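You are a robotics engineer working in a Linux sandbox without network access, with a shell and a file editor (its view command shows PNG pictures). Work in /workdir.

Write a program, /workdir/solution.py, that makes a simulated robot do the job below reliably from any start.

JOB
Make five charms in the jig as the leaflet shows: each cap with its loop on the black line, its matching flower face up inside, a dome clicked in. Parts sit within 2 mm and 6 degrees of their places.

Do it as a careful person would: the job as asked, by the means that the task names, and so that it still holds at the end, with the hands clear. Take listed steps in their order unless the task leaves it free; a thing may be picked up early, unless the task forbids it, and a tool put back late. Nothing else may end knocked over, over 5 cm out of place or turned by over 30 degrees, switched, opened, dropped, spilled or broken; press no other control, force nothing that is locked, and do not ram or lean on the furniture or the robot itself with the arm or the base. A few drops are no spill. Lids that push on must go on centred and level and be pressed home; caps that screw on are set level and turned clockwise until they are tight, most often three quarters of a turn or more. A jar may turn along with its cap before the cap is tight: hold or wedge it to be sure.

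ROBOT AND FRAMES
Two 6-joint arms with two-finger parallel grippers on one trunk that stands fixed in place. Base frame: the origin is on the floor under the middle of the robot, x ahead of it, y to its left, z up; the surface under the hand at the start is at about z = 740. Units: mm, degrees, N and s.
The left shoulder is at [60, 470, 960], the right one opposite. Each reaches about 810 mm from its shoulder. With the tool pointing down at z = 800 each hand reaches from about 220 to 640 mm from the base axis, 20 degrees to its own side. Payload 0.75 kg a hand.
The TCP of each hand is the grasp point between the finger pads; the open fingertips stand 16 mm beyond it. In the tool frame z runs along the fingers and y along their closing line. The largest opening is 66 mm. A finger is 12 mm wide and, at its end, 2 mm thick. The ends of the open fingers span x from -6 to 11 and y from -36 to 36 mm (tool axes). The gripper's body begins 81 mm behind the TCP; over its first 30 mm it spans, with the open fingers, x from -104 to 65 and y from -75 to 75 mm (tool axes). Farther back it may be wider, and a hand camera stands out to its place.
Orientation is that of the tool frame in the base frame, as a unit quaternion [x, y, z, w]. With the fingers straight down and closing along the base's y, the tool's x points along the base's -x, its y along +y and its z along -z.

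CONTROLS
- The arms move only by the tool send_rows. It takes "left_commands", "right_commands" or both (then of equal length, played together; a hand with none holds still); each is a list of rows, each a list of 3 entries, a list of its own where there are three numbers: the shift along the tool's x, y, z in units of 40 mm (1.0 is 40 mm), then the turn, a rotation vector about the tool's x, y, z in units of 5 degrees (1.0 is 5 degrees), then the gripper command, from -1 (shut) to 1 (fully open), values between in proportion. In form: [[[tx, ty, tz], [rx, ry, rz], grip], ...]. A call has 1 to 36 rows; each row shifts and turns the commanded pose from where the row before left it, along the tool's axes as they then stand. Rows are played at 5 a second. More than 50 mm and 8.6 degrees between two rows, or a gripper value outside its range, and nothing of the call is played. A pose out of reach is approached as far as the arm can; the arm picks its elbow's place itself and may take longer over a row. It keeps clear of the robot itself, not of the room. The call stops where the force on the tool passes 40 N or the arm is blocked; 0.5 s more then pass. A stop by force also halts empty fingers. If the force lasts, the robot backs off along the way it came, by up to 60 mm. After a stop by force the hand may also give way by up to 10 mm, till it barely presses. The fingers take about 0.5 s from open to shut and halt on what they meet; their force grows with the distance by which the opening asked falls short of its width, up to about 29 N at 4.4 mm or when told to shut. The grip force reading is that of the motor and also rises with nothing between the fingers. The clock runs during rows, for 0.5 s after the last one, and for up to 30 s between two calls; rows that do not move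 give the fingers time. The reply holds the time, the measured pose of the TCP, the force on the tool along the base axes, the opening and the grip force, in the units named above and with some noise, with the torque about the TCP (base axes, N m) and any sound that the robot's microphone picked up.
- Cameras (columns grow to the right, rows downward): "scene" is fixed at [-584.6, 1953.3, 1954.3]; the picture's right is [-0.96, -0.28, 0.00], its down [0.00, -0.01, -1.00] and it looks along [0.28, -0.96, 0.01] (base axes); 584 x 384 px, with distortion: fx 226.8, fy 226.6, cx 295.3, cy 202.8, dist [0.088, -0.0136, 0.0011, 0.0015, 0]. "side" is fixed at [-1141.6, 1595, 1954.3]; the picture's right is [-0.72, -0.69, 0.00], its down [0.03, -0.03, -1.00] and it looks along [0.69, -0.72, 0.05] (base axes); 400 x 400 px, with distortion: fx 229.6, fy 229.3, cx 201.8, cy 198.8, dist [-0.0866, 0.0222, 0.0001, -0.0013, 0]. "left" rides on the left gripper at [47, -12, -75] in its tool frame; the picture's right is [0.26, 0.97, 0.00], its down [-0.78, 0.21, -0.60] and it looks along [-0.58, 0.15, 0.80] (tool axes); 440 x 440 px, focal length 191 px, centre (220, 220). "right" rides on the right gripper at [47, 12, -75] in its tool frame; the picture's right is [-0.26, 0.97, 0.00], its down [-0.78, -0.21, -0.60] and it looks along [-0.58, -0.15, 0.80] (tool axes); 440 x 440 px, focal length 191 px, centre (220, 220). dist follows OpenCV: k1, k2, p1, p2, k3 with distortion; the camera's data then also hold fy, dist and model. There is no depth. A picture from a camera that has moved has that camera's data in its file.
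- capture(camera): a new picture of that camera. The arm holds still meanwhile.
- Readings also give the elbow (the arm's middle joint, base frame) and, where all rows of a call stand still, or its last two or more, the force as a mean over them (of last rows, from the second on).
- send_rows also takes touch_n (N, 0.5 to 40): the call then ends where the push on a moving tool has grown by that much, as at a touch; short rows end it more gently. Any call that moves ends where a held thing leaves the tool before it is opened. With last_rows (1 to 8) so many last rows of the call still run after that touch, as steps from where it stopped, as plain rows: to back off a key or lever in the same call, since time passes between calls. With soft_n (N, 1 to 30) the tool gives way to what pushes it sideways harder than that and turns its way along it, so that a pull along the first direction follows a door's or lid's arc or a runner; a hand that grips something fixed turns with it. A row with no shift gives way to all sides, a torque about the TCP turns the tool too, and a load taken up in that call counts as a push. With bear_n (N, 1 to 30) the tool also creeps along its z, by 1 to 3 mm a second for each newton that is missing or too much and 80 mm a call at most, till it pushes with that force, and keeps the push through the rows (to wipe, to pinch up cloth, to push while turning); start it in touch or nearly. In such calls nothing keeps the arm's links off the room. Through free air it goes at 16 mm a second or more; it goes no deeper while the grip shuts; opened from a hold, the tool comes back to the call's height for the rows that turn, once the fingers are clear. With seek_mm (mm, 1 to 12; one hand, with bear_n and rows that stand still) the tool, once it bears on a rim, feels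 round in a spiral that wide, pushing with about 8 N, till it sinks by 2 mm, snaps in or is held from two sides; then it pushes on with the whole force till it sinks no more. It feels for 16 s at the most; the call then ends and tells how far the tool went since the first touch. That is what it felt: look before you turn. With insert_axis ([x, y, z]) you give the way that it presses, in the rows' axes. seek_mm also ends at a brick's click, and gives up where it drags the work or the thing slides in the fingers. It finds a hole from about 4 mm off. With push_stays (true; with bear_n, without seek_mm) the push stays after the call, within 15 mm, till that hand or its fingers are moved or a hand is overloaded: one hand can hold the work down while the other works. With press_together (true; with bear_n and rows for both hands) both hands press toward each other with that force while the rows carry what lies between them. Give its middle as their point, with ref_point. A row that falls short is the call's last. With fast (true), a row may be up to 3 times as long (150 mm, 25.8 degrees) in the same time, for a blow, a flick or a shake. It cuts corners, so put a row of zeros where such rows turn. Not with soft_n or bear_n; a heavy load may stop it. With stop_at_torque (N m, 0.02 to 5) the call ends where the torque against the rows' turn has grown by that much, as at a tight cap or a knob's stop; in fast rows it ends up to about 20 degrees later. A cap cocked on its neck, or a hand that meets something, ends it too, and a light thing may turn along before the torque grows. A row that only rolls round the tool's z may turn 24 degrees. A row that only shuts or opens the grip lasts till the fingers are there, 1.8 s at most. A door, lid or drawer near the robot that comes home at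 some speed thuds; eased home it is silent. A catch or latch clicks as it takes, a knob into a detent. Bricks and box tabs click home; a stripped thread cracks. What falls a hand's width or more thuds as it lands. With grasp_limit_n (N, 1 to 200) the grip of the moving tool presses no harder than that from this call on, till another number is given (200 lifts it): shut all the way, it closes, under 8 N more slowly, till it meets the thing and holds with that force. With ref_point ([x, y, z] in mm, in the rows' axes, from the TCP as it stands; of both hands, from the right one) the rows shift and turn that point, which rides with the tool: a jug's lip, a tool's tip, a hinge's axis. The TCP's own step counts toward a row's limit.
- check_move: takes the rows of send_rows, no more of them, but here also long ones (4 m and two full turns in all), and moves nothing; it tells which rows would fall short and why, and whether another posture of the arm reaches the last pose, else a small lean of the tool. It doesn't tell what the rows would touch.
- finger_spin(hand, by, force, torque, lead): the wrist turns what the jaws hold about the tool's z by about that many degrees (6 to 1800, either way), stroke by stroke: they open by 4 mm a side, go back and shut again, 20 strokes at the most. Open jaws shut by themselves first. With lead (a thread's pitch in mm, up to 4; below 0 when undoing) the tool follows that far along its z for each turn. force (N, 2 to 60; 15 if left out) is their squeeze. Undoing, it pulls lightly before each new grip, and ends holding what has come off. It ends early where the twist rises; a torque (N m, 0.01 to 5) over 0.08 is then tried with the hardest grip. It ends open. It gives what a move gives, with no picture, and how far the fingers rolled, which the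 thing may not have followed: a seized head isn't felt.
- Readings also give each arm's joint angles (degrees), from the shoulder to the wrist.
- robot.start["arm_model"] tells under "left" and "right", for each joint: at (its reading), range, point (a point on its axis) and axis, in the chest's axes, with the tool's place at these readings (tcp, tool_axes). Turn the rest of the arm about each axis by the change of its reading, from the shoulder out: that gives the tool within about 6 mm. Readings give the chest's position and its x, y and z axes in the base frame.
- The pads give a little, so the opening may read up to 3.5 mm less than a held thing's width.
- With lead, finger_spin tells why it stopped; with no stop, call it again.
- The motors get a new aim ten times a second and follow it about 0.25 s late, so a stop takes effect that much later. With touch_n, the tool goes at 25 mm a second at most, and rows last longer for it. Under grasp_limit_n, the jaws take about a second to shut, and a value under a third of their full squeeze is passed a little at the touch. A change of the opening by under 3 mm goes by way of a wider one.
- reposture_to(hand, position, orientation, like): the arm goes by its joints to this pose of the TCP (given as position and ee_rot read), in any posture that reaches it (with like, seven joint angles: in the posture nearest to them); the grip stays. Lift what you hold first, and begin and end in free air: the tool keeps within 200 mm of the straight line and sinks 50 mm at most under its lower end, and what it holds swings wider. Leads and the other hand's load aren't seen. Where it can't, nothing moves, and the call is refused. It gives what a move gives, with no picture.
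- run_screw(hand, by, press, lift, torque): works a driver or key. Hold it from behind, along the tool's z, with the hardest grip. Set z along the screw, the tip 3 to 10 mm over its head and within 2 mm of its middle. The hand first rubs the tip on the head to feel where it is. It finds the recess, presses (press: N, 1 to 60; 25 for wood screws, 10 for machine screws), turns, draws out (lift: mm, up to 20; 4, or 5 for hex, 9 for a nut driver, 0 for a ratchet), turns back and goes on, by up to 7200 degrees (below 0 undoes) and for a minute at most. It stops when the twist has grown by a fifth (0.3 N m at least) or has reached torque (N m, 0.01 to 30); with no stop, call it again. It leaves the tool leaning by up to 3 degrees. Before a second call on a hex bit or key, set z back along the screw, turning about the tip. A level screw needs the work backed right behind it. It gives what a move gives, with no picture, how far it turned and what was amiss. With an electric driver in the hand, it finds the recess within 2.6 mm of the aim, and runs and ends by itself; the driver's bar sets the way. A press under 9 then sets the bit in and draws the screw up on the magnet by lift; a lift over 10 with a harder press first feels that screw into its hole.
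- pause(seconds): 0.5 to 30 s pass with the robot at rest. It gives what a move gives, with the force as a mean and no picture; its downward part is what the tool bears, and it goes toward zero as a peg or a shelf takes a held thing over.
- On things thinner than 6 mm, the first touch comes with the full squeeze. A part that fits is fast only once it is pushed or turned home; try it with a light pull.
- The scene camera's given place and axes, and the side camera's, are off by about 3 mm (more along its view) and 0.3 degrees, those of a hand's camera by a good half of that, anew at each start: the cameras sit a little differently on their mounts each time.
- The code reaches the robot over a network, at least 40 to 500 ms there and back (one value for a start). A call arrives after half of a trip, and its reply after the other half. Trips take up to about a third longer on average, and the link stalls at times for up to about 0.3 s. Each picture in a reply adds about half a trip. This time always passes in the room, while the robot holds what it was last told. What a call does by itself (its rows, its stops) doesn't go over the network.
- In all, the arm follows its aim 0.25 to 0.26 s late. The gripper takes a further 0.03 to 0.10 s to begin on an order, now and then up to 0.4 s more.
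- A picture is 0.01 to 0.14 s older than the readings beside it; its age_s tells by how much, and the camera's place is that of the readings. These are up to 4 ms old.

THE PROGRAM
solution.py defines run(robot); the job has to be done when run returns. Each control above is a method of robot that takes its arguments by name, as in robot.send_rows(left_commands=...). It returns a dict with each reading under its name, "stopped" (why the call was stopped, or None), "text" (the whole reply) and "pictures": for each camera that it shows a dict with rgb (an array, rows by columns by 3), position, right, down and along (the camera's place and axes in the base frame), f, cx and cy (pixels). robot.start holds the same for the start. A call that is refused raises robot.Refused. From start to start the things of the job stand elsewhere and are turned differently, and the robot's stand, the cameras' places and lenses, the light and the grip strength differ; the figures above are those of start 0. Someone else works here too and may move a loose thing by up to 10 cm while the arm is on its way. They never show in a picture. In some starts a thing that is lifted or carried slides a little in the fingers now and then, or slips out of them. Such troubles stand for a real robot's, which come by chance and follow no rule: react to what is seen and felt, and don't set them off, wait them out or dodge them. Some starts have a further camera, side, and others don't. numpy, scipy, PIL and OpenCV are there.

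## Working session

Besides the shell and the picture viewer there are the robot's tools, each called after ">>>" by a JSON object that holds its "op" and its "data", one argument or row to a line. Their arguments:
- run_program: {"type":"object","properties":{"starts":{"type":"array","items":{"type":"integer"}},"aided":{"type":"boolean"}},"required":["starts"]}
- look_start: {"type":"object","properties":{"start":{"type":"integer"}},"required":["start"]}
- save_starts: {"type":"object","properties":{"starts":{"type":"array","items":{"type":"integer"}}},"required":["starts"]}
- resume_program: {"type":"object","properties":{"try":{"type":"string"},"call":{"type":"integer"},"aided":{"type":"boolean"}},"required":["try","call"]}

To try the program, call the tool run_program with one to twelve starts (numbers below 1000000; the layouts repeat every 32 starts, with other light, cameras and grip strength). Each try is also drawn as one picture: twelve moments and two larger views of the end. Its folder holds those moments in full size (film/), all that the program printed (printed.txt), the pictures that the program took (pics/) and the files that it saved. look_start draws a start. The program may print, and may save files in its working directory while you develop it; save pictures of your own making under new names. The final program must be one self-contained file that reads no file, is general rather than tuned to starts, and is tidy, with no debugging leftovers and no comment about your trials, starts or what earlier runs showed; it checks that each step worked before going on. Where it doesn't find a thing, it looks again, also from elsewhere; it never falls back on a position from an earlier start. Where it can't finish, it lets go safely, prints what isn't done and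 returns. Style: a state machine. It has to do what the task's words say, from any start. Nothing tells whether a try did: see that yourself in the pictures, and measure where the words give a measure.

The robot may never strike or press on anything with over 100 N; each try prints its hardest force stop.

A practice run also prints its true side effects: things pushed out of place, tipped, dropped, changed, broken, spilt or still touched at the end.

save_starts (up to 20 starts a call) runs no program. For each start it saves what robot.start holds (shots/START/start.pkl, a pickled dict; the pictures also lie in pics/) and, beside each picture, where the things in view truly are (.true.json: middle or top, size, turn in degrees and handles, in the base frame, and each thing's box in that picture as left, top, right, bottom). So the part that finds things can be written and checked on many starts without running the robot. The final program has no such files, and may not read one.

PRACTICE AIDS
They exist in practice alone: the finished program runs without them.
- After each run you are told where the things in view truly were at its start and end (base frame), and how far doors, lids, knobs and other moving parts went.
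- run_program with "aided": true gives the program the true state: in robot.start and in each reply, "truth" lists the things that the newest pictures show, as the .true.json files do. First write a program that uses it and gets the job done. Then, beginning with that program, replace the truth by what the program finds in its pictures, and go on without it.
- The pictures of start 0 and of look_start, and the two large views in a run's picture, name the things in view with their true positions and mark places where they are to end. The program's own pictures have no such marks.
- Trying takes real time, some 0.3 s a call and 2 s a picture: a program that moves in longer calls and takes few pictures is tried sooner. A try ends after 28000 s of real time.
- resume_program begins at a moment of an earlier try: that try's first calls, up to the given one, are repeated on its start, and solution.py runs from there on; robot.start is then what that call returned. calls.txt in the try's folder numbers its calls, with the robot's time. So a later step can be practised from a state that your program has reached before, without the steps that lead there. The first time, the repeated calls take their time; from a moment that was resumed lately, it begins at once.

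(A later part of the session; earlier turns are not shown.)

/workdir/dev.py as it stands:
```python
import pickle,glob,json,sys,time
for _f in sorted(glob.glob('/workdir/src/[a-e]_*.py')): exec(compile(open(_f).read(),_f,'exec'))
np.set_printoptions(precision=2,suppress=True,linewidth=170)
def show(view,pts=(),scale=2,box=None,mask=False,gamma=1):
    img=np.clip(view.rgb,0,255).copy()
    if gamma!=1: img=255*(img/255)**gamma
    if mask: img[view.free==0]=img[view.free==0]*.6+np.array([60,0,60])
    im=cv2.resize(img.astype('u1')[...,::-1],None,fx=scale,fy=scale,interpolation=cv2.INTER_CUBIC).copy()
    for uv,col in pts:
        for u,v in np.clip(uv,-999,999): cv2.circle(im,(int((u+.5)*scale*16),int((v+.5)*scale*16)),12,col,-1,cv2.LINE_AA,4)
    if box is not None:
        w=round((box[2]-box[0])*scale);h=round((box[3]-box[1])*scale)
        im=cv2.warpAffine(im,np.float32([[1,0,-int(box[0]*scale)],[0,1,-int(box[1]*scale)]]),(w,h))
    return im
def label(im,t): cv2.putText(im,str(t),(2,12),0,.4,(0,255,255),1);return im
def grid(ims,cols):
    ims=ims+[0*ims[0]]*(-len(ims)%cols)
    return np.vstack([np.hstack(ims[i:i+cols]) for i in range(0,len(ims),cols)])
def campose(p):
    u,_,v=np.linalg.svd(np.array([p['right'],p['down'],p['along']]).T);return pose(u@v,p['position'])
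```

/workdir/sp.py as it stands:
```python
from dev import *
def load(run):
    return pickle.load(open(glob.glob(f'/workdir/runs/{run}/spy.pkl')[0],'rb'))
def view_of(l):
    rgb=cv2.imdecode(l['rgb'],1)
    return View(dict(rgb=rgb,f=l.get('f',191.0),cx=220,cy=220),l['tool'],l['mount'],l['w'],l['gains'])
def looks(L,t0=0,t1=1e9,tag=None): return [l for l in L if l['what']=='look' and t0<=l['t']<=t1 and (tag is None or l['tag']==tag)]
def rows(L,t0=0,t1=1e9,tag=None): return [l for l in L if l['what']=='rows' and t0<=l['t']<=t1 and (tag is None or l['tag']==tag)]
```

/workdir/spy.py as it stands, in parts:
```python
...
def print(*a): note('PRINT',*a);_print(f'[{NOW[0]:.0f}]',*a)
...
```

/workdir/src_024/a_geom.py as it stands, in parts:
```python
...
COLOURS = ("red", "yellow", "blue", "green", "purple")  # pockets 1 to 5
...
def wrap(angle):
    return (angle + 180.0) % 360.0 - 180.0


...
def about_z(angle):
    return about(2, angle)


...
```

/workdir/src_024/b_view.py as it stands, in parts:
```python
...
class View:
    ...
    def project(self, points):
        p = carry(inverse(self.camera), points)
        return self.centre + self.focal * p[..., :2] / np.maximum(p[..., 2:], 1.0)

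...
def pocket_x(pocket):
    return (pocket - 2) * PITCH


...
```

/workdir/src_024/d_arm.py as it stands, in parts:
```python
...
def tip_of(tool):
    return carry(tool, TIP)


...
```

>>> {"op": "run_program", "data": {
  "starts": [227,229,231,232,234,235,236,239,241,242,245,247],
  "aided": true
}}

```text
start 227: the program ran to its end; ended at 1139 s after 550 calls; force stops 0; side effects: none; picture: runs/025_start227/film.png
truly, at the start (base frame, mm): charm jig middle [404.0, -129.0, 759.0], turned 50.0 degrees; red charm cap middle [538.0, 82.0, 760.0], turned -55.0 degrees; red flower disc middle [580.0, -185.0, 758.0], turned 90.0 degrees; yellow charm cap middle [468.0, 64.0, 760.0], turned -110.0 degrees; yellow flower disc middle [580.0, -5.0, 758.0], turned 160.0 degrees; blue charm cap middle [537.0, 148.0, 760.0], turned -140.0 degrees; blue flower disc middle [580.0, -245.0, 758.0], turned -130.0 degrees; green charm cap middle [468.0, 190.0, 760.0], turned -75.0 degrees; purple charm cap middle [467.0, 130.0, 760.0], turned -30.0 degrees; purple flower disc middle [580.0, -65.0, 758.0], turned 10.0 degrees; glass dome middle [465.0, -315.0, 761.0], turned 90.0 degrees; charms project board middle [540.0, -125.0, 748.0], turned -90.0 degrees
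truly, at the end (base frame, mm): charm jig middle [404.0, -129.0, 759.0], turned 51.0 degrees; yellow charm cap middle [365.0, -166.0, 766.0], turned 52.0 degrees; yellow flower disc middle [368.0, -169.0, 766.0], turned 47.0 degrees; blue charm cap middle [399.0, -126.0, 769.0], turned 48.0 degrees; blue flower disc middle [402.0, -128.0, 768.0], turned -126.0 degrees; green charm cap middle [431.0, -86.0, 771.0], turned 50.0 degrees; green flower disc middle [434.0, -88.0, 770.0], turned -70.0 degrees; purple charm cap middle [464.0, -46.0, 773.0], turned 50.0 degrees; charms project board middle [540.0, -125.0, 748.0], turned -90.0 degrees; teal t-shirt middle [560.0, -628.0, 776.0], its own corners (two of the hem, then the upper outer ends) [[555.0, -549.0, 745.0], [563.0, -621.0, 745.0], [461.0, -677.0, 745.0], [636.0, -573.0, 745.0]], the middle of its top edge [537.0, -712.0, 749.0], 20% lying open; shirt basket middle [550.0, -624.0, 765.0], turned -180.0 degrees
[1026] Purple dome: it isn't where it was seen.
[1053] Purple dome: it lies out of reach.
[1139] All five charms are made.
sim 1138.6 real 1931 cpu 44 calls 411 looks 139

start 229: the program ran to its end; ended at 1044 s after 605 calls; force stops 0; side effects: none; picture: runs/025_start229/film.png
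truly, at the start (base frame, mm): charm jig middle [424.0, -73.0, 758.0], turned -41.0 degrees; red charm cap middle [588.0, 132.0, 760.0], turned -55.0 degrees; red flower disc middle [630.0, -135.0, 758.0], turned 90.0 degrees; yellow charm cap middle [518.0, 114.0, 760.0], turned -110.0 degrees; yellow flower disc middle [630.0, 45.0, 758.0], turned 160.0 degrees; blue charm cap middle [587.0, 197.0, 760.0], turned -140.0 degrees; blue flower disc middle [630.0, -195.0, 758.0], turned -130.0 degrees; green charm cap middle [518.0, 240.0, 760.0], turned -75.0 degrees; purple charm cap middle [517.0, 180.0, 760.0], turned -30.0 degrees; purple flower disc middle [630.0, -15.0, 758.0], turned 10.0 degrees; charms project board middle [590.0, -75.0, 748.0], turned -90.0 degrees
truly, at the end (base frame, mm): charm jig middle [424.0, -74.0, 758.0], turned -41.0 degrees; green charm cap middle [466.0, -103.0, 770.0], turned -41.0 degrees; green flower disc middle [463.0, -106.0, 769.0], turned 20.0 degrees; purple charm cap middle [506.0, -138.0, 772.0], turned -42.0 degrees; purple flower disc middle [504.0, -141.0, 771.0], turned 61.0 degrees; teal t-shirt middle [609.0, -578.0, 776.0], its own corners (two of the hem, then the upper outer ends) [[605.0, -499.0, 745.0], [613.0, -571.0, 745.0], [511.0, -627.0, 745.0], [686.0, -523.0, 745.0]], the middle of its top edge [586.0, -662.0, 749.0], 20% lying open; shirt basket middle [600.0, -575.0, 765.0], turned -180.0 degrees; charms project board middle [590.0, -75.0, 748.0], turned -90.0 degrees
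[388] Green cap: it isn't where it was seen.
[669] Purple flower: the right arm was stopped in row 13 (right hand): the held thing left the tool; the commanded pose is now the measured one.
[810] Purple flower: it isn't to be seen.
[1044] All five charms are made.
sim 1044.0 real 1949 cpu 118 calls 429 looks 176

start 231: the program ran to its end; ended at 951 s after 540 calls; force stops 0; side effects: none; picture: runs/025_start231/film.png
truly, at the start (base frame, mm): charm jig middle [446.0, 35.0, 759.0], turned -175.0 degrees; red charm cap middle [588.0, 182.0, 760.0], turned -55.0 degrees; red flower disc middle [630.0, -85.0, 758.0], turned 90.0 degrees; yellow charm cap middle [518.0, 164.0, 760.0], turned -110.0 degrees; yellow flower disc middle [630.0, 95.0, 758.0], turned 160.0 degrees; blue charm cap middle [587.0, 247.0, 760.0], turned -140.0 degrees; blue flower disc middle [630.0, -145.0, 758.0], turned -130.0 degrees; green charm cap middle [518.0, 290.0, 760.0], turned -75.0 degrees; green flower disc middle [630.0, -25.0, 758.0], turned -60.0 degrees; purple charm cap middle [517.0, 230.0, 760.0], turned -30.0 degrees; purple flower disc middle [630.0, 35.0, 758.0], turned 10.0 degrees; charms project board middle [590.0, -25.0, 748.0], turned -90.0 degrees
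truly, at the end (base frame, mm): charm jig middle [446.0, 35.0, 759.0], turned -175.0 degrees; red charm cap middle [549.0, 38.0, 774.0], turned -175.0 degrees; red flower disc middle [548.0, 42.0, 774.0], turned 86.0 degrees; yellow charm cap middle [497.0, 34.0, 771.0], turned -174.0 degrees; yellow flower disc middle [496.0, 37.0, 771.0], turned 106.0 degrees; green charm cap middle [394.0, 26.0, 766.0], turned -176.0 degrees; green flower disc middle [394.0, 29.0, 765.0], turned 11.0 degrees; purple charm cap middle [342.0, 21.0, 763.0], turned -176.0 degrees; purple flower disc middle [341.0, 24.0, 762.0], turned -89.0 degrees; glass dome middle [548.0, 42.0, 779.0], turned 147.0 degrees; glass dome middle [341.0, 24.0, 768.0], turned -178.0 degrees; glass dome middle [496.0, 37.0, 776.0], turned 80.0 degrees; glass dome middle [393.0, 29.0, 770.0], turned 139.0 degrees; teal t-shirt middle [609.0, -528.0, 776.0], its own corners (two of the hem, then the upper outer ends) [[605.0, -449.0, 745.0], [613.0, -521.0, 745.0], [511.0, -577.0, 745.0], [686.0, -473.0, 745.0]], the middle of its top edge [586.0, -612.0, 749.0], 20% lying open; shirt basket middle [600.0, -525.0, 765.0], turned -180.0 degrees
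[287] Red dome: the fingers missed it.
[951] All five charms are made.
sim 950.9 real 1698 cpu 41 calls 401 looks 139

start 232: the program ran to its end; ended at 796 s after 449 calls; force stops 0; side effects: none; picture: runs/025_start232/film.png
truly, at the start (base frame, mm): charm jig middle [403.0, -9.0, 759.0], turned 41.0 degrees; red charm cap middle [538.0, 182.0, 760.0], turned -55.0 degrees; red flower disc middle [580.0, -85.0, 758.0], turned 90.0 degrees; yellow charm cap middle [468.0, 164.0, 760.0], turned -110.0 degrees; yellow flower disc middle [580.0, 95.0, 758.0], turned 160.0 degrees; blue charm cap middle [537.0, 248.0, 760.0], turned -140.0 degrees; blue flower disc middle [580.0, -145.0, 758.0], turned -130.0 degrees; purple charm cap middle [467.0, 230.0, 760.0], turned -30.0 degrees; purple flower disc middle [580.0, 35.0, 758.0], turned 10.0 degrees; charms project board middle [540.0, -25.0, 748.0], turned -90.0 degrees; teal t-shirt middle [560.0, -528.0, 776.0], its own corners (two of the hem, then the upper outer ends) [[555.0, -449.0, 745.0], [563.0, -521.0, 745.0], [461.0, -577.0, 745.0], [636.0, -473.0, 745.0]], the middle of its top edge [536.0, -612.0, 749.0], 20% lying open
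truly, at the end (base frame, mm): charm jig middle [403.0, -9.0, 759.0], turned 41.0 degrees; blue charm cap middle [398.0, -6.0, 769.0], turned 41.0 degrees; blue flower disc middle [400.0, -9.0, 768.0], turned -116.0 degrees; green charm cap middle [437.0, 29.0, 771.0], turned 42.0 degrees; green flower disc middle [439.0, 27.0, 771.0], turned -78.0 degrees; purple charm cap middle [476.0, 63.0, 774.0], turned 42.0 degrees; purple flower disc middle [479.0, 61.0, 773.0], turned -23.0 degrees; glass dome middle [478.0, 61.0, 778.0], turned -3.0 degrees; glass dome middle [400.0, -8.0, 773.0], turned 115.0 degrees; glass dome middle [439.0, 27.0, 776.0], turned 116.0 degrees; teal t-shirt middle [560.0, -528.0, 776.0], its own corners (two of the hem, then the upper outer ends) [[555.0, -449.0, 745.0], [563.0, -521.0, 745.0], [461.0, -577.0, 745.0], [636.0, -473.0, 745.0]], the middle of its top edge [536.0, -612.0, 749.0], 20% lying open; shirt basket middle [550.0, -524.0, 765.0], turned -180.0 degrees; charms project board middle [540.0, -25.0, 748.0], turned -90.0 degrees
[796] All five charms are made.
sim 796.3 real 1390 cpu 34 calls 337 looks 112

start 234: the program ran to its end; ended at 643 s after 420 calls; force stops 0; side effects: none; picture: runs/025_start234/film.png
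truly, at the start (base frame, mm): charm jig middle [410.0, -20.0, 759.0], turned -131.0 degrees; red charm cap middle [538.0, 182.0, 760.0], turned -55.0 degrees; red flower disc middle [580.0, -85.0, 758.0], turned 90.0 degrees; yellow charm cap middle [468.0, 164.0, 760.0], turned -110.0 degrees; yellow flower disc middle [580.0, 95.0, 758.0], turned 160.0 degrees; blue charm cap middle [537.0, 247.0, 760.0], turned -140.0 degrees; blue flower disc middle [580.0, -145.0, 758.0], turned -130.0 degrees; green flower disc middle [580.0, -25.0, 758.0], turned -60.0 degrees; purple charm cap middle [467.0, 230.0, 760.0], turned -30.0 degrees; purple flower disc middle [580.0, 35.0, 758.0], turned 10.0 degrees; glass dome middle [465.0, -215.0, 761.0], turned 90.0 degrees; charms project board middle [540.0, -25.0, 748.0], turned -90.0 degrees
truly, at the end (base frame, mm): charm jig middle [409.0, -20.0, 759.0], turned -131.0 degrees; red charm cap middle [481.0, 56.0, 774.0], turned -129.0 degrees; red flower disc middle [478.0, 58.0, 774.0], turned 106.0 degrees; yellow charm cap middle [446.0, 16.0, 772.0], turned -131.0 degrees; yellow flower disc middle [444.0, 17.0, 771.0], turned 118.0 degrees; blue charm cap middle [412.0, -24.0, 769.0], turned -131.0 degrees; blue flower disc middle [409.0, -22.0, 769.0], turned -112.0 degrees; green charm cap middle [378.0, -63.0, 767.0], turned -130.0 degrees; green flower disc middle [376.0, -60.0, 766.0], turned 37.0 degrees; purple charm cap middle [344.0, -102.0, 765.0], turned -131.0 degrees; purple flower disc middle [341.0, -100.0, 764.0], turned -45.0 degrees; glass dome middle [478.0, 58.0, 779.0], turned -10.0 degrees; glass dome middle [409.0, -21.0, 774.0], turned 92.0 degrees; glass dome middle [341.0, -100.0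, 769.0], turned 94.0 degrees; glass dome middle [444.0, 18.0, 776.0], turned 108.0 degrees; glass dome middle [375.0, -61.0, 772.0], turned 94.0 degrees
[643] All five charms are made.
sim 643.2 real 1261 cpu 28 calls 312 looks 108

start 235: the program ran to its end; ended at 740 s after 473 calls; force stops 0; side effects: none; picture: runs/025_start235/film.png
truly, at the start (base frame, mm): charm jig middle [483.0, -75.0, 760.0], turned -90.0 degrees; red charm cap middle [538.0, 132.0, 760.0], turned -55.0 degrees; red flower disc middle [580.0, -135.0, 758.0], turned 90.0 degrees; yellow charm cap middle [468.0, 114.0, 760.0], turned -110.0 degrees; yellow flower disc middle [580.0, 45.0, 758.0], turned 160.0 degrees; blue charm cap middle [537.0, 197.0, 760.0], turned -140.0 degrees; blue flower disc middle [580.0, -195.0, 758.0], turned -130.0 degrees; green charm cap middle [468.0, 240.0, 760.0], turned -75.0 degrees; green flower disc middle [580.0, -75.0, 758.0], turned -60.0 degrees; purple charm cap middle [467.0, 180.0, 760.0], turned -30.0 degrees; purple flower disc middle [580.0, -15.0, 758.0], turned 10.0 degrees; charms project board middle [540.0, -75.0, 748.0], turned -90.0 degrees
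truly, at the end (base frame, mm): charm jig middle [483.0, -75.0, 760.0], turned -90.0 degrees; red charm cap middle [488.0, 29.0, 770.0], turned -90.0 degrees; red flower disc middle [485.0, 28.0, 769.0], turned 120.0 degrees; yellow charm cap middle [488.0, -23.0, 770.0], turned -90.0 degrees; yellow flower disc middle [485.0, -23.0, 769.0], turned 160.0 degrees; blue charm cap middle [488.0, -75.0, 770.0], turned -91.0 degrees; blue flower disc middle [484.0, -75.0, 769.0], turned -131.0 degrees; green charm cap middle [488.0, -127.0, 770.0], turned -90.0 degrees; green flower disc middle [485.0, -127.0, 769.0], turned -28.0 degrees; purple charm cap middle [488.0, -179.0, 770.0], turned -91.0 degrees; purple flower disc middle [485.0, -179.0, 769.0], turned 102.0 degrees; glass dome middle [484.0, 29.0, 775.0], turned -15.0 degrees; glass dome middle [484.0, -75.0, 775.0], turned 135.0 degrees; glass dome middle [485.0, -23.0, 775.0], turned 90.0 degrees; glass dome middle [484.0, -179.0, 775.0], turned 91.0 degrees; teal t-shirt middle [559.0, -578.0, 776.0], its own corners (two of the hem, then the upper outer ends) [[555.0, -499.0, 745.0], [563.0, -571.0, 745.0], [461.0, -627.0, 745.0], [636.0, -523.0, 745.0]], the middle of its top edge [536.0, -662.0, 749.0], 20% lying open
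[740] All five charms are made.
sim 740.4 real 1398 cpu 34 calls 354 looks 119

start 236: the program ran to its end; ended at 817 s after 506 calls; force stops 0; side effects: none; picture: runs/025_start236/film.png
truly, at the start (base frame, mm): charm jig middle [415.0, -80.0, 757.0], turned 152.0 degrees; red charm cap middle [588.0, 182.0, 760.0], turned -55.0 degrees; yellow charm cap middle [518.0, 164.0, 760.0], turned -110.0 degrees; yellow flower disc middle [630.0, 95.0, 758.0], turned 160.0 degrees; blue charm cap middle [587.0, 247.0, 760.0], turned -140.0 degrees; green flower disc middle [630.0, -25.0, 758.0], turned -60.0 degrees; purple charm cap middle [517.0, 230.0, 760.0], turned -30.0 degrees; purple flower disc middle [630.0, 35.0, 758.0], turned 10.0 degrees; glass dome middle [515.0, -215.0, 761.0], turned 90.0 degrees; glass dome middle [515.0, -339.0, 761.0], turned 90.0 degrees; teal t-shirt middle [609.0, -528.0, 776.0], its own corners (two of the hem, then the upper outer ends) [[605.0, -449.0, 745.0], [613.0, -521.0, 745.0], [511.0, -577.0, 745.0], [686.0, -473.0, 745.0]], the middle of its top edge [586.0, -612.0, 749.0], 20% lying open; charms project board middle [590.0, -25.0, 748.0], turned -90.0 degrees; shirt basket middle [600.0, -525.0, 765.0], turned -180.0 degrees
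truly, at the end (base frame, mm): charm jig middle [415.0, -80.0, 757.0], turned 152.0 degrees; red charm cap middle [504.0, -133.0, 772.0], turned 153.0 degrees; red flower disc middle [506.0, -130.0, 771.0], turned 167.0 degrees; yellow charm cap middle [458.0, -109.0, 769.0], turned 152.0 degrees; yellow flower disc middle [459.0, -106.0, 769.0], turned 173.0 degrees; blue charm cap middle [412.0, -85.0, 767.0], turned 152.0 degrees; blue flower disc middle [413.0, -82.0, 767.0], turned -157.0 degrees; green charm cap middle [366.0, -61.0, 765.0], turned 150.0 degrees; green flower disc middle [367.0, -58.0, 765.0], turned 30.0 degrees; purple charm cap middle [320.0, -37.0, 763.0], turned 152.0 degrees; purple flower disc middle [321.0, -35.0, 763.0], turned -92.0 degrees; glass dome middle [505.0, -130.0, 776.0], turned 92.0 degrees; teal t-shirt middle [609.0, -528.0, 776.0], its own corners (two of the hem, then the upper outer ends) [[605.0, -449.0, 745.0], [613.0, -521.0, 745.0], [511.0, -577.0, 745.0], [686.0, -473.0, 745.0]], the middle of its top edge [586.0, -612.0, 749.0], 20% lying open; shirt basket middle [600.0, -525.0, 765.0], turned -180.0 degrees
[428] Purple cap: the left arm was stopped in row 12 (left hand): the held thing left the tool; the commanded pose is now the measured one.
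[817] All five charms are made.
sim 817.1 real 1580 cpu 42 calls 368 looks 138

start 239: the program ran to its end; ended at 1012 s after 582 calls; force stops 0; side effects: none; picture: runs/025_start239/film.png
truly, at the start (base frame, mm): charm jig middle [422.0, -86.0, 758.0], turned 31.0 degrees; red charm cap middle [588.0, 132.0, 760.0], turned -55.0 degrees; red flower disc middle [630.0, -135.0, 758.0], turned 90.0 degrees; yellow charm cap middle [518.0, 114.0, 760.0], turned -110.0 degrees; yellow flower disc middle [630.0, 45.0, 758.0], turned 160.0 degrees; blue charm cap middle [587.0, 197.0, 760.0], turned -140.0 degrees; blue flower disc middle [630.0, -195.0, 758.0], turned -130.0 degrees; green charm cap middle [518.0, 240.0, 760.0], turned -75.0 degrees; purple charm cap middle [517.0, 180.0, 760.0], turned -30.0 degrees; purple flower disc middle [630.0, -15.0, 758.0], turned 10.0 degrees; charms project board middle [590.0, -75.0, 748.0], turned -90.0 degrees
truly, at the end (base frame, mm): charm jig middle [421.0, -86.0, 758.0], turned 31.0 degrees; red charm cap middle [328.0, -135.0, 763.0], turned 32.0 degrees; red flower disc middle [331.0, -139.0, 763.0], turned -135.0 degrees; yellow charm cap middle [373.0, -109.0, 765.0], turned 32.0 degrees; yellow flower disc middle [375.0, -111.0, 765.0], turned 101.0 degrees; blue charm cap middle [418.0, -82.0, 767.0], turned 31.0 degrees; blue flower disc middle [419.0, -85.0, 767.0], turned -152.0 degrees; purple charm cap middle [507.0, -28.0, 772.0], turned 32.0 degrees; purple flower disc middle [509.0, -31.0, 771.0], turned 58.0 degrees; glass dome middle [330.0, -138.0, 768.0], turned 90.0 degrees; charms project board middle [590.0, -75.0, 748.0], turned -90.0 degrees; teal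 t-shirt middle [609.0, -578.0, 776.0], its own corners (two of the hem, then the upper outer ends) [[605.0, -499.0, 745.0], [613.0, -571.0, 745.0], [511.0, -627.0, 745.0], [686.0, -523.0, 745.0]], the middle of its top edge [586.0, -662.0, 749.0], 20% lying open; shirt basket middle [600.0, -575.0, 765.0], turned -180.0 degrees
[152] Red cap: the fingers missed it.
[964] Purple cap: its loop is 6 degrees off the line.
[1012] All five charms are made.
sim 1011.8 real 1774 cpu 50 calls 433 looks 149

start 241: the program ran to its end; ended at 783 s after 507 calls; force stops 0; side effects: none; picture: runs/025_start241/film.png
truly, at the start (base frame, mm): charm jig middle [399.0, -55.0, 759.0], turned -131.0 degrees; red charm cap middle [538.0, 182.0, 760.0], turned -55.0 degrees; red flower disc middle [580.0, -85.0, 758.0], turned 90.0 degrees; yellow charm cap middle [468.0, 164.0, 760.0], turned -110.0 degrees; yellow flower disc middle [580.0, 95.0, 758.0], turned 160.0 degrees; blue charm cap middle [537.0, 247.0, 760.0], turned -140.0 degrees; blue flower disc middle [580.0, -145.0, 758.0], turned -130.0 degrees; green charm cap middle [468.0, 290.0, 760.0], turned -75.0 degrees; green flower disc middle [580.0, -25.0, 758.0], turned -60.0 degrees; purple charm cap middle [467.0, 230.0, 760.0], turned -30.0 degrees; purple flower disc middle [580.0, 35.0, 758.0], turned 10.0 degrees; charms project board middle [540.0, -25.0, 748.0], turned -90.0 degrees
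truly, at the end (base frame, mm): charm jig middle [399.0, -55.0, 759.0], turned -131.0 degrees; green charm cap middle [367.0, -98.0, 767.0], turned -131.0 degrees; green flower disc middle [365.0, -96.0, 766.0], turned 63.0 degrees; purple charm cap middle [334.0, -137.0, 764.0], turned -132.0 degrees; purple flower disc middle [331.0, -135.0, 764.0], turned -29.0 degrees; glass dome middle [365.0, -96.0, 771.0], turned 94.0 degrees; teal t-shirt middle [559.0, -528.0, 776.0], its own corners (two of the hem, then the upper outer ends) [[555.0, -449.0, 745.0], [563.0, -521.0, 745.0], [461.0, -577.0, 745.0], [636.0, -473.0, 745.0]], the middle of its top edge [536.0, -612.0, 749.0], 20% lying open; shirt basket middle [550.0, -525.0, 765.0], turned -180.0 degrees; charms project board middle [540.0, -25.0, 748.0], turned -90.0 degrees
[620] Yellow cap: its loop is 5 degrees off the line.
[783] All five charms are made.
sim 783.4 real 1547 cpu 39 calls 376 looks 131

start 242: the program ran to its end; ended at 944 s after 592 calls; force stops 0; side effects: none; picture: runs/025_start242/film.png
truly, at the start (base frame, mm): charm jig middle [418.0, -179.0, 756.0], turned -78.0 degrees; red charm cap middle [588.0, 182.0, 760.0], turned -55.0 degrees; red flower disc middle [630.0, -85.0, 758.0], turned 90.0 degrees; yellow charm cap middle [518.0, 164.0, 760.0], turned -110.0 degrees; yellow flower disc middle [630.0, 95.0, 758.0], turned 160.0 degrees; blue charm cap middle [587.0, 247.0, 760.0], turned -140.0 degrees; green flower disc middle [630.0, -25.0, 758.0], turned -60.0 degrees; purple flower disc middle [630.0, 35.0, 758.0], turned 10.0 degrees; charms project board middle [590.0, -25.0, 748.0], turned -90.0 degrees; teal t-shirt middle [609.0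, -528.0, 776.0], its own corners (two of the hem, then the upper outer ends) [[605.0, -449.0, 745.0], [613.0, -521.0, 745.0], [511.0, -577.0, 745.0], [686.0, -473.0, 745.0]], the middle of its top edge [586.0, -612.0, 749.0], 20% lying open; shirt basket middle [600.0, -525.0, 765.0], turned -180.0 degrees
truly, at the end (base frame, mm): charm jig middle [418.0, -179.0, 756.0], turned -78.0 degrees; blue charm cap middle [422.0, -178.0, 766.0], turned -77.0 degrees; blue flower disc middle [419.0, -179.0, 765.0], turned 10.0 degrees; green charm cap middle [433.0, -229.0, 767.0], turned -77.0 degrees; green flower disc middle [430.0, -229.0, 766.0], turned 48.0 degrees; purple charm cap middle [444.0, -280.0, 768.0], turned -79.0 degrees; purple flower disc middle [440.0, -280.0, 767.0], turned -89.0 degrees; glass dome middle [429.0, -229.0, 772.0], turned 88.0 degrees; glass dome middle [418.0, -179.0, 771.0], turned 88.0 degrees; glass dome middle [440.0, -280.0, 772.0], turned 102.0 degrees; teal t-shirt middle [609.0, -528.0, 776.0], its own corners (two of the hem, then the upper outer ends) [[605.0, -449.0, 745.0], [613.0, -521.0, 745.0], [511.0, -577.0, 745.0], [686.0, -473.0, 745.0]], the middle of its top edge [586.0, -612.0, 749.0], 20% lying open; shirt basket middle [600.0, -525.0, 765.0], turned -180.0 degrees; charms project board middle [590.0, -25.0, 748.0], turned -90.0 degrees
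[873] Purple dome: it isn't where it was seen.
[944] All five charms are made.
sim 944.4 real 1716 cpu 51 calls 453 looks 139

start 245: the program ran to its end; ended at 793 s after 471 calls; force stops 0; side effects: none; picture: runs/025_start245/film.png
truly, at the start (base frame, mm): charm jig middle [372.0, -16.0, 757.0], turned -52.0 degrees; red charm cap middle [538.0, 182.0, 760.0], turned -55.0 degrees; red flower disc middle [580.0, -85.0, 758.0], turned 90.0 degrees; yellow charm cap middle [468.0, 164.0, 760.0], turned -110.0 degrees; yellow flower disc middle [580.0, 95.0, 758.0], turned 160.0 degrees; blue charm cap middle [537.0, 247.0, 760.0], turned -140.0 degrees; blue flower disc middle [580.0, -145.0, 758.0], turned -130.0 degrees; green charm cap middle [468.0, 290.0, 760.0], turned -75.0 degrees; purple charm cap middle [467.0, 230.0, 760.0], turned -30.0 degrees; purple flower disc middle [580.0, 35.0, 758.0], turned 10.0 degrees; charms project board middle [540.0, -25.0, 748.0], turned -90.0 degrees; charm leaflet middle [783.0, 33.0, 873.0], turned -90.0 degrees; teal t-shirt middle [559.0, -528.0, 776.0], its own corners (two of the hem, then the upper outer ends) [[555.0, -449.0, 745.0], [563.0, -521.0, 745.0], [461.0, -577.0, 745.0], [636.0, -473.0, 745.0]], the middle of its top edge [536.0, -612.0, 749.0], 20% lying open
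truly, at the end (base frame, mm): charm jig middle [372.0, -16.0, 757.0], turned -52.0 degrees; yellow charm cap middle [343.0, 28.0, 766.0], turned -51.0 degrees; yellow flower disc middle [340.0, 25.0, 765.0], turned 95.0 degrees; blue charm cap middle [375.0, -13.0, 767.0], turned -52.0 degrees; blue flower disc middle [372.0, -15.0, 767.0], turned -108.0 degrees; green charm cap middle [407.0, -54.0, 769.0], turned -53.0 degrees; green flower disc middle [404.0, -57.0, 769.0], turned 24.0 degrees; purple charm cap middle [439.0, -95.0, 771.0], turned -51.0 degrees; purple flower disc middle [436.0, -97.0, 770.0], turned -11.0 degrees; glass dome middle [340.0, 25.0, 770.0], turned 172.0 degrees; glass dome middle [372.0, -15.0, 772.0], turned 82.0 degrees; glass dome middle [436.0, -97.0, 776.0], turned 98.0 degrees; glass dome middle [404.0, -56.0, 774.0], turned 95.0 degrees; teal t-shirt middle [559.0, -528.0, 776.0], its own corners (two of the hem, then the upper outer ends) [[555.0, -449.0, 745.0], [563.0, -521.0, 745.0], [461.0, -577.0, 745.0], [636.0, -473.0, 745.0]], the middle of its top edge [536.0, -612.0, 749.0], 20% lying open; shirt basket middle [550.0, -525.0, 765.0], turned -180.0 degrees; charms project board middle [540.0, -25.0, 748.0], turned -90.0 degrees
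[690] Green cap: its loop is 4 degrees off the line.
[793] All five charms are made.
sim 792.6 real 1548 cpu 38 calls 347 looks 124

start 247: the program ran to its end; ended at 1015 s after 497 calls; force stops 0; side effects: none; picture: runs/025_start247/film.png
truly, at the start (base frame, mm): charm jig middle [410.0, -81.0, 759.0], turned 109.0 degrees; red charm cap middle [538.0, 132.0, 760.0], turned -55.0 degrees; red flower disc middle [580.0, -135.0, 758.0], turned 90.0 degrees; yellow charm cap middle [468.0, 114.0, 760.0], turned -110.0 degrees; yellow flower disc middle [580.0, 45.0, 758.0], turned 160.0 degrees; blue charm cap middle [537.0, 197.0, 760.0], turned -140.0 degrees; green flower disc middle [580.0, -75.0, 758.0], turned -60.0 degrees; purple charm cap middle [467.0, 180.0, 760.0], turned -30.0 degrees; purple flower disc middle [580.0, -15.0, 758.0], turned 10.0 degrees; glass dome middle [465.0, -265.0, 761.0], turned 90.0 degrees; glass dome middle [465.0, -327.0, 761.0], turned 90.0 degrees; teal t-shirt middle [559.0, -578.0, 776.0], its own corners (two of the hem, then the upper outer ends) [[555.0, -499.0, 745.0], [563.0, -571.0, 745.0], [461.0, -627.0, 745.0], [636.0, -523.0, 745.0]], the middle of its top edge [536.0, -662.0, 749.0], 20% lying open; shirt basket middle [550.0, -575.0, 765.0], turned -180.0 degrees; charms project board middle [540.0, -75.0, 748.0], turned -90.0 degrees
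truly, at the end (base frame, mm): charm jig middle [409.0, -82.0, 759.0], turned 109.0 degrees; red charm cap middle [437.0, -182.0, 772.0], turned 109.0 degrees; red flower disc middle [440.0, -180.0, 772.0], turned 154.0 degrees; yellow charm cap middle [420.0, -133.0, 770.0], turned 110.0 degrees; yellow flower disc middle [423.0, -131.0, 770.0], turned 123.0 degrees; green charm cap middle [386.0, -35.0, 767.0], turned 108.0 degrees; green flower disc middle [389.0, -33.0, 766.0], turned 3.0 degrees; purple charm cap middle [368.0, 15.0, 765.0], turned 112.0 degrees; purple flower disc middle [371.0, 16.0, 765.0], turned 89.0 degrees; glass dome middle [423.0, -132.0, 775.0], turned 96.0 degrees; glass dome middle [440.0, -181.0, 777.0], turned 95.0 degrees; glass dome middle [371.0, 16.0, 770.0], turned 157.0 degrees; glass dome middle [388.0, -34.0, 772.0], turned 94.0 degrees; teal t-shirt middle [559.0, -578.0, 776.0], its own corners (two of the hem, then the upper outer ends) [[555.0, -499.0, 745.0], [563.0, -571.0, 745.0], [461.0, -627.0, 745.0], [636.0, -523.0, 745.0]], the middle of its top edge [536.0, -662.0, 749.0], 20% lying open; shirt basket middle [550.0, -575.0, 765.0], turned -180.0 degrees; charms project board middle [540.0, -75.0, 748.0], turned -90.0 degrees
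[311] Yellow cap: it isn't where it was seen.
[1014] All five charms are made.
sim 1014.4 real 1758 cpu 43 calls 365 looks 132
```

```bash
cd /workdir && rm -rf src_025 && cp -r src src_025 && cat > t_end.py <<'EOF'
from sp import *
# last true pose of every part against the jig, from the aided log
for d in sorted(glob.glob(f'runs/{sys.argv[1]}_start*')):
    L=pickle.load(open(d+'/spy.pkl','rb'));last={};domes={};J=None
    for l in L:
        T=l.get('truth') or []
        j=[x for x in T if 'jig' in x[0]]
        if j: J=j[0]
        if J is None: continue
        for x in T:
            if 'jig' in x[0]: continue
            p=about_z(-J[2])@(np.array(x[1],float)-J[1])
            if 'dome' in x[0]:
                k=int(round(p[0]/52))+2
                if 0<=k<5 and np.hypot(p[0]-pocket_x(k),p[1]-2)<8: domes[k]=p
            else: last[x[0]]=(p,wrap(x[2]-J[2]),x[3])
    s=d[9:]
    for k,c in enumerate(COLOURS):
        cp,ca,ct=last[c+' charm cap'];fp,fa,ft=last[c+' flower disc'];dp=domes.get(k)
        s+=f" | {c[0]} {ca:+.0f}° f{np.hypot(fp[0]-pocket_x(k),fp[1]-2):.1f} dz{'?' if dp is None else round(dp[2]-fp[2])} t{abs(ft-ct) if ft is not None else ''}"
    print(s)
EOF
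python3 t_end.py 025; python3 t_end.py 024; grep -n -A60 "^ *6[0-9][0-9].*held thing left" runs/025_start229/notes.txt | cut -c1-150 | head -50
```

```text
start227 | r -1° f2.1 dz5 t0 | y +1° f1.9 dz5 t0 | b -3° f0.5 dz5 t0 | g -1° f1.3 dz6 t0 | p -1° f2.8 dz5 t0
start229 | r -1° f1.8 dz5 t0 | y +1° f1.2 dz5 t0 | b +1° f0.6 dz5 t0 | g +0° f1.7 dz5 t0 | p -1° f0.3 dz5 t0
start231 | r +0° f1.8 dz5 t0 | y +1° f2.0 dz5 t0 | b +0° f1.2 dz5 t0 | g -1° f0.6 dz5 t0 | p -1° f1.6 dz6 t0
start232 | r -1° f1.8 dz6 t0 | y +0° f2.5 dz5 t0 | b +0° f2.3 dz5 t0 | g +1° f2.0 dz5 t0 | p +1° f1.2 dz5 t0
start234 | r +2° f1.1 dz5 t0 | y +0° f1.1 dz5 t0 | b +0° f1.7 dz5 t0 | g +1° f0.7 dz6 t0 | p +0° f1.3 dz5 t0
start235 | r +0° f1.0 dz6 t0 | y +0° f0.0 dz6 t0 | b -1° f1.0 dz6 t0 | g +0° f0.0 dz6 t0 | p -1° f0.0 dz6 t0
start236 | r +1° f0.6 dz5 t0 | y +0° f1.0 dz5 t0 | b +0° f1.1 dz5 t0 | g -2° f1.3 dz5 t0 | p +0° f2.4 dz5 t0
start239 | r +1° f1.2 dz5 t0 | y +1° f0.4 dz5 t0 | b +0° f1.2 dz5 t0 | g +1° f0.7 dz5 t0 | p +1° f0.3 dz6 t0
start241 | r -1° f1.7 dz5 t0 | y +1° f1.9 dz6 t0 | b +0° f1.7 dz5 t0 | g +0° f1.5 dz5 t0 | p -1° f1.3 dz5 t0
start242 | r +0° f2.3 dz5 t0 | y +0° f1.2 dz5 t0 | b +1° f1.0 dz6 t0 | g +1° f0.9 dz6 t0 | p -1° f1.6 dz5 t0
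start245 | r +0° f1.7 dz5 t0 | y +1° f2.0 dz5 t0 | b +0° f1.6 dz5 t0 | g -1° f2.0 dz5 t0 | p +1° f1.6 dz6 t0
start247 | r +0° f1.4 dz5 t0 | y +1° f1.3 dz5 t0 | b +1° f1.2 dz5 t0 | g -1° f1.3 dz6 t0 | p +3° f2.3 dz5 t0
start192 | r -2° f2.0 dz5 t0 | y +0° f1.3 dz5 t0 | b +0° f0.0 dz5 t0 | g +0° f1.0 dz6 t0 | p +1° f1.3 dz6 t0
start193 | r +0° f0.0 dz6 t0 | y +0° f1.4 dz6 t0 | b +0° f0.0 dz6 t0 | g +0° f1.0 dz6 t0 | p +0° f0.0 dz6 t0
start194 | r +0° f1.0 dz5 t0 | y +0° f1.1 dz5 t0 | b +1° f1.2 dz5 t0 | g +1° f2.0 dz5 t0 | p +0° f2.3 dz5 t0
start196 | r -1° f1.5 dz6 t0 | y +0° f2.2 dz5 t0 | b +0° f1.8 dz5 t0 | g +0° f1.2 dz5 t0 | p -2° f1.2 dz5 t0
start198 | r +0° f0.9 dz5 t0 | y -1° f0.9 dz5 t0 | b +0° f0.1 dz5 t0 | g +0° f1.0 dz6 t0 | p +0° f1.1 dz6 t0
start201 | r +0° f0.0 dz6 t0 | y -1° f0.0 dz6 t0 | b -1° f0.0 dz6 t0 | g -2° f1.0 dz6 t0 | p +0° f1.0 dz6 t0
start205 | r -1° f1.2 dz6 t0 | y +0° f1.2 dz6 t0 | b -1° f1.2 dz6 t0 | g +1° f1.0 dz6 t0 | p +0° f0.5 dz6 t0
start206 | r +2° f3.0 dz5 t0 | y -1° f2.6 dz5 t0 | b +2° f2.7 dz6 t0 | g -2° f1.9 dz5 t0 | p +0° f0.8 dz? t0
start208 | r -2° f2.2 dz5 t0 | y +0° f2.1 dz6 t0 | b -3° f1.1 dz5 t0 | g -1° f1.0 dz5 t0 | p -1° f1.7 dz5 t0
start211 | r +0° f0.7 dz6 t0 | y +0° f0.3 dz6 t0 | b -1° f0.2 dz6 t0 | g +1° f0.7 dz6 t0 | p +1° f0.2 dz6 t0
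start212 | r +0° f1.3 dz6 t0 | y +2° f1.0 dz6 t0 | b +1° f1.0 dz6 t0 | g +0° f0.1 dz6 t0 | p +0° f0.2 dz6 t0
start214 | r +0° f1.4 dz5 t0 | y +1° f1.2 dz5 t0 | b -1° f1.0 dz5 t0 | g -1° f1.9 dz5 t0 | p +1° f1.8 dz5 t0
197: 668.9 PRINT Purple flower: the right arm was stopped in row 13 (right hand): the held thing left the tool; the commanded pose is now the measured
198- 668.9 > recover purple flower
199- 671.3 > search purple flower
200- 809.5 PRINT Purple flower: it isn't to be seen.
201- 809.5 > recover purple flower
202- 814.0 > search purple flower
203- 828.4 > examine purple flower
204- 851.5 > approach purple flower
205- 858.4    right at [ 547. -105.  747.] foot 0.0 tilt 0 lean 12 reach 572 q [ 36.  60.  50.   2.  59. -10.]
206- 858.4 > grasp purple flower
207- 860.6    settle True 0 [ 0.1   0.28 -0.56] [ 0.1   0.28 -0.56]
208- 868.2    held [0. 0. 0. 0. 0. 0.] 24.1
209- 868.2 > carry purple flower
210- 871.0    held [0. 0. 0. 0. 0. 0.] 24.1
211- 871.0    reach 517 q [ 37.  45.  74.   1.  47. -14.]
212- 871.0 > place purple flower
213- 875.0    settle True 2 [0.96 0.31 2.79] [-0.54  0.59  0.67]
214- 877.8    settle True 1 [-0.19  0.62  2.54] [-0.54  0.28  0.94]
215- 881.4 > check_flower purple flower
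216- 881.4 > choose purple flower
217- 881.4 > search yellow dome
218- 881.4 > approach yellow dome
219- 887.5    right at [ 521. -262.  755.] foot -8.0 tilt 0 lean 0 reach 509 q [24. 45. 77.  0. 58. -6.]
220- 887.5 > grasp yellow dome
221- 893.2    settle True 2 [ 0.73 -0.61 -1.02] [-0.1   0.21 -0.46]
222- 896.4    held [ 0.38 -0.33 -0.02  0.    0.    0.  ] 24.5
223- 896.4 > carry yellow dome
224- 900.4    held [-0.15 -0.35 -0.14  0.    0.    0.  ] 24.5
225- 900.4    reach 546 q [54. 51. 63. -3. 66. 20.]
226- 900.4 > place yellow dome
227- 902.2    settle True 0 [-1.27 -0.24  1.36] [-1.27 -0.24  1.36]
228- 905.0    settle True 1 [ 0.9  -0.2  -0.35] [-0.13  0.59 -0.55]
229- 908.8 > press yellow dome
230- 913.6    settle True 0 [ 0.73 -0.6   0.36] [ 0.73 -0.6   0.36]
231- 918.6 > check_cap yellow dome
232- 918.6    seated [ 0.11 -0.54 -0.   -0.04  0.    1.33]
233- 918.6 > choose yellow cap
234- 918.6 > search blue dome
235- 918.6 > approach blue dome
236- 925.9    right at [ 521. -324.  756.] foot -8.0 tilt 0 lean 0 reach 487 q [18. 41. 84. -0. 54.  3.]
237- 925.9 > grasp blue dome
238- 928.7    settle True 0 [-0.36 -0.06 -0.47] [-0.36 -0.06 -0.47]
239- 932.1    held [ 0.34 -0.25 -0.54  0.    0.    0.  ] 24.5
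240- 932.1 > carry blue dome
241- 936.4    held [ 0.02 -0.32  0.29  0.    0.    0.  ] 24.5
242- 936.4    reach 545 q [48. 50. 63. -2. 65. 30.]
243- 936.4 > place blue dome
244- 938.2    settle True 0 [-0.33 -0.07  0.33] [-0.33 -0.07  0.33]
245- 939.8    settle True 0 [-0.2  -0.15 -0.57] [-0.2  -0.15 -0.57]
246- 943.9 > press blue dome
```

View /workdir/runs/025_start229/film.png

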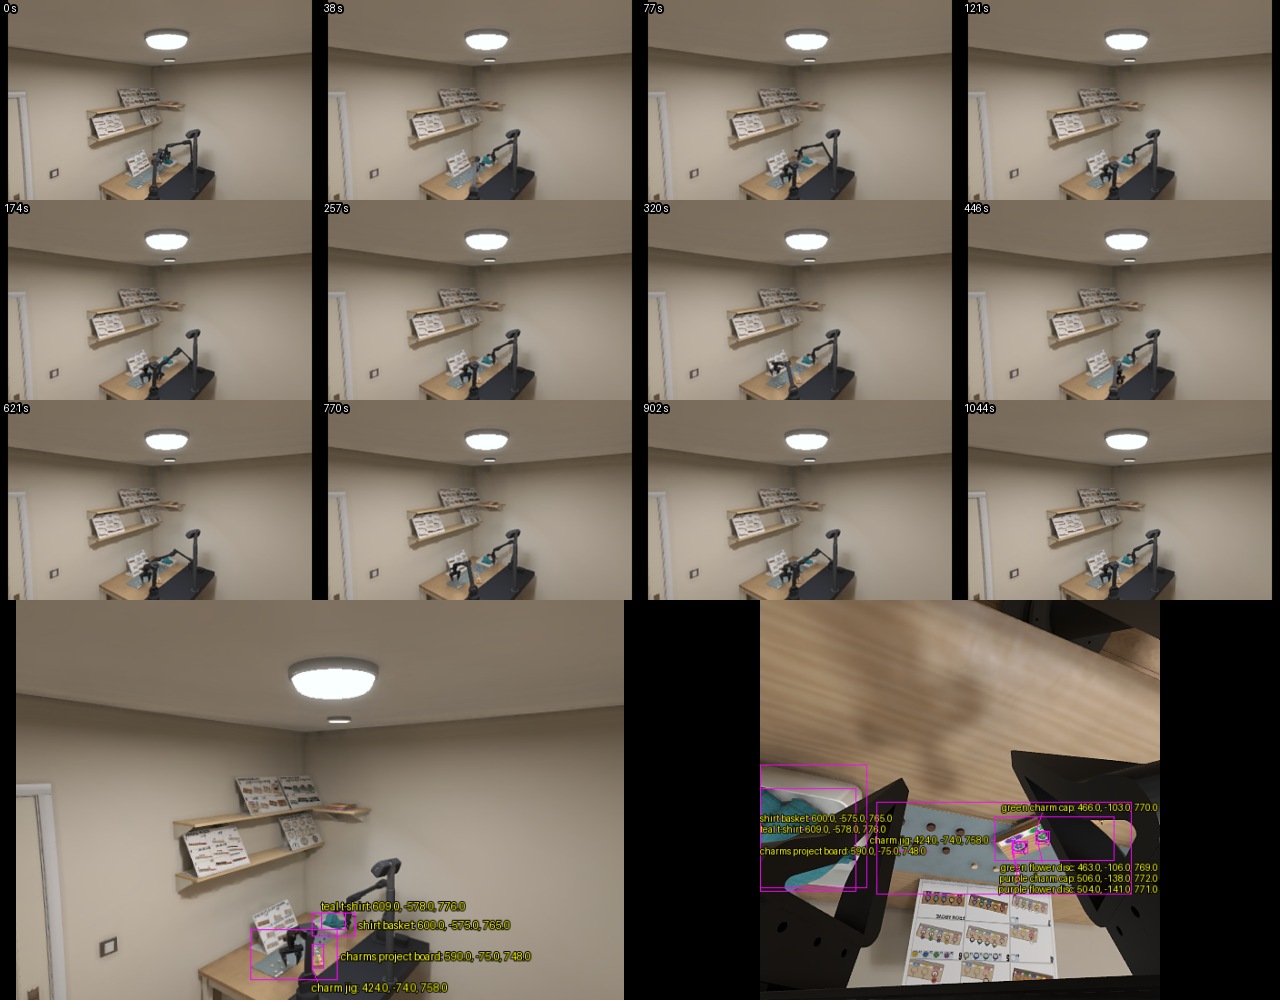

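```bash
cd /workdir && cat > t_x.py <<'EOF'
from sp import *
L=load('025_start229');ims=[]
for l in looks(L,660,830):
    x=[x for x in l['truth'] if 'purple flower' in x[0]];v=view_of(l)
    print(round(l['t']),l['side'],tip_of(l['tool']).round(),x)
    if x:
        p=np.array(x[0][1])+(0,0,-3);c=v.project(p);ims.append(label(show(v,[],2,(c[0]-60,c[1]-60,c[0]+60,c[1]+60),mask=True),round(l['t'])))
cv2.imwrite('v/a.png',grid(ims[:15],5))
EOF
python3 t_x.py | cut -c1-130 | head -40; grep -B3 -A14 "PRINT Purple dome" runs/025_start227/notes.txt | cut -c1-150 | head -40;  grep -B6 -A4 "PRINT Purple dome" runs/025_start242/notes.txt | cut -c1-150
```

```text
666 right [637.  -8. 777.] [('purple flower disc', [629.0, -15.0, 778.0], 10.0, 1)]
675 right [ 522. -120.  822.] [('purple flower disc', [542.0, -107.0, 750.0], 57.0, 0)]
678 right [555. -83. 815.] [('purple flower disc', [542.0, -107.0, 750.0], 57.0, 0)]
681 right [476. -73. 823.] [('purple flower disc', [542.0, -107.0, 750.0], 57.0, 0)]
684 right [ 489. -157.  825.] [('purple flower disc', [542.0, -107.0, 750.0], 57.0, 0)]
688 right [ 563. -166.  821.] [('purple flower disc', [542.0, -107.0, 750.0], 57.0, 0)]
692 right [ 605. -336.  864.] []
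697 right [ 592. -236.  858.] [('purple flower disc', [542.0, -107.0, 750.0], 57.0, 0)]
701 right [ 581. -139.  852.] [('purple flower disc', [542.0, -107.0, 750.0], 57.0, 0)]
706 right [578. -43. 850.] []
716 left [579. 141. 849.] [('purple flower disc', [542.0, -107.0, 750.0], 57.0, 0)]
720 left [591. 238. 858.] []
724 left [601. 339. 862.] []
732 right [ 480. -331.  868.] []
737 right [ 480. -220.  866.] [('purple flower disc', [542.0, -107.0, 750.0], 57.0, 0)]
744 right [ 469. -119.  865.] [('purple flower disc', [542.0, -107.0, 750.0], 57.0, 0)]
750 right [451. -33. 856.] [('purple flower disc', [542.0, -107.0, 750.0], 57.0, 0)]
759 left [470. 119. 865.] [('purple flower disc', [542.0, -107.0, 750.0], 57.0, 0)]
764 left [481. 220. 868.] [('purple flower disc', [542.0, -107.0, 750.0], 57.0, 0)]
770 left [481. 329. 868.] [('purple flower disc', [542.0, -107.0, 750.0], 57.0, 0)]
777 right [ 332. -329.  869.] []
781 right [ 330. -219.  868.] []
785 right [ 330. -111.  866.] []
791 right [325.  -8. 866.] [('purple flower disc', [542.0, -107.0, 750.0], 57.0, 0)]
800 left [330. 110. 867.] [('purple flower disc', [542.0, -107.0, 750.0], 57.0, 0)]
805 left [331. 219. 868.] [('purple flower disc', [542.0, -107.0, 750.0], 57.0, 0)]
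810 left [333. 331. 870.] [('purple flower disc', [542.0, -107.0, 750.0], 57.0, 0)]
817 left [577. 312. 836.] [('purple flower disc', [542.0, -107.0, 750.0], 57.0, 0)]
820 left [565. 201. 832.] [('purple flower disc', [542.0, -107.0, 750.0], 57.0, 0)]
824 left [548.  96. 826.] [('purple flower disc', [542.0, -107.0, 750.0], 57.0, 0)]
828 left [523.  19. 822.] [('purple flower disc', [542.0, -107.0, 750.0], 57.0, 0)]
1019.9 > choose green cap
1019.9 > search purple dome
1019.9 > approach purple dome
1026.0 PRINT Purple dome: it isn't where it was seen.
1026.0 > recover purple dome
1030.5 > search purple dome
1053.3 > approach purple dome
1053.3 PRINT Purple dome: it lies out of reach.
1053.3 > recover purple dome
1058.1 > search purple dome
1058.1 > approach purple dome
1065.1    right at [ 468. -437.  755.] foot -8.0 tilt 0 lean 12 reach 377 q [  8.  27. 114. -15.  30.  50.]
1065.1 > grasp purple dome
1073.5    settle True 3 [ 0.95 -0.31  1.17] [-0.13 -0.18  0.35]
1077.7    held [-0.01 -0.61 -0.25  0.    0.    0.  ] 24.5
1077.7 > carry purple dome
1083.8    held [-0.22 -0.11 -0.08  0.    0.    0.  ] 24.5
1083.8    reach 540 q [48. 49. 65. -6. 52. 15.]
1083.8 > place purple dome
1088.3    settle True 1 [-2.19 -0.78 -3.48] [-0.17  0.81 -1.92]
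1091.9    settle True 1 [-0.01 -0.94 -1.43] [ 0.48 -0.18 -1.23]
1097.0 > press purple dome
 863.1    settle True 1 [-2.03 -0.78  0.79] [ 0.08 -0.1   0.77]
 868.2 > check_cap green dome
 868.2    seated [-0.35 -0.2   0.06  0.04 -0.01  0.21]
 868.2 > choose green cap
 868.2 > search purple dome
 868.2 > approach purple dome
 873.0 PRINT Purple dome: it isn't where it was seen.
 873.0 > recover purple dome
 876.3 > search purple dome
 880.3 > approach purple dome
 887.8    right at [ 579. -302.  758.] foot -8.0 tilt 0 lean 0 reach 546 q [18. 52. 63. -0. 65. 78.]
```

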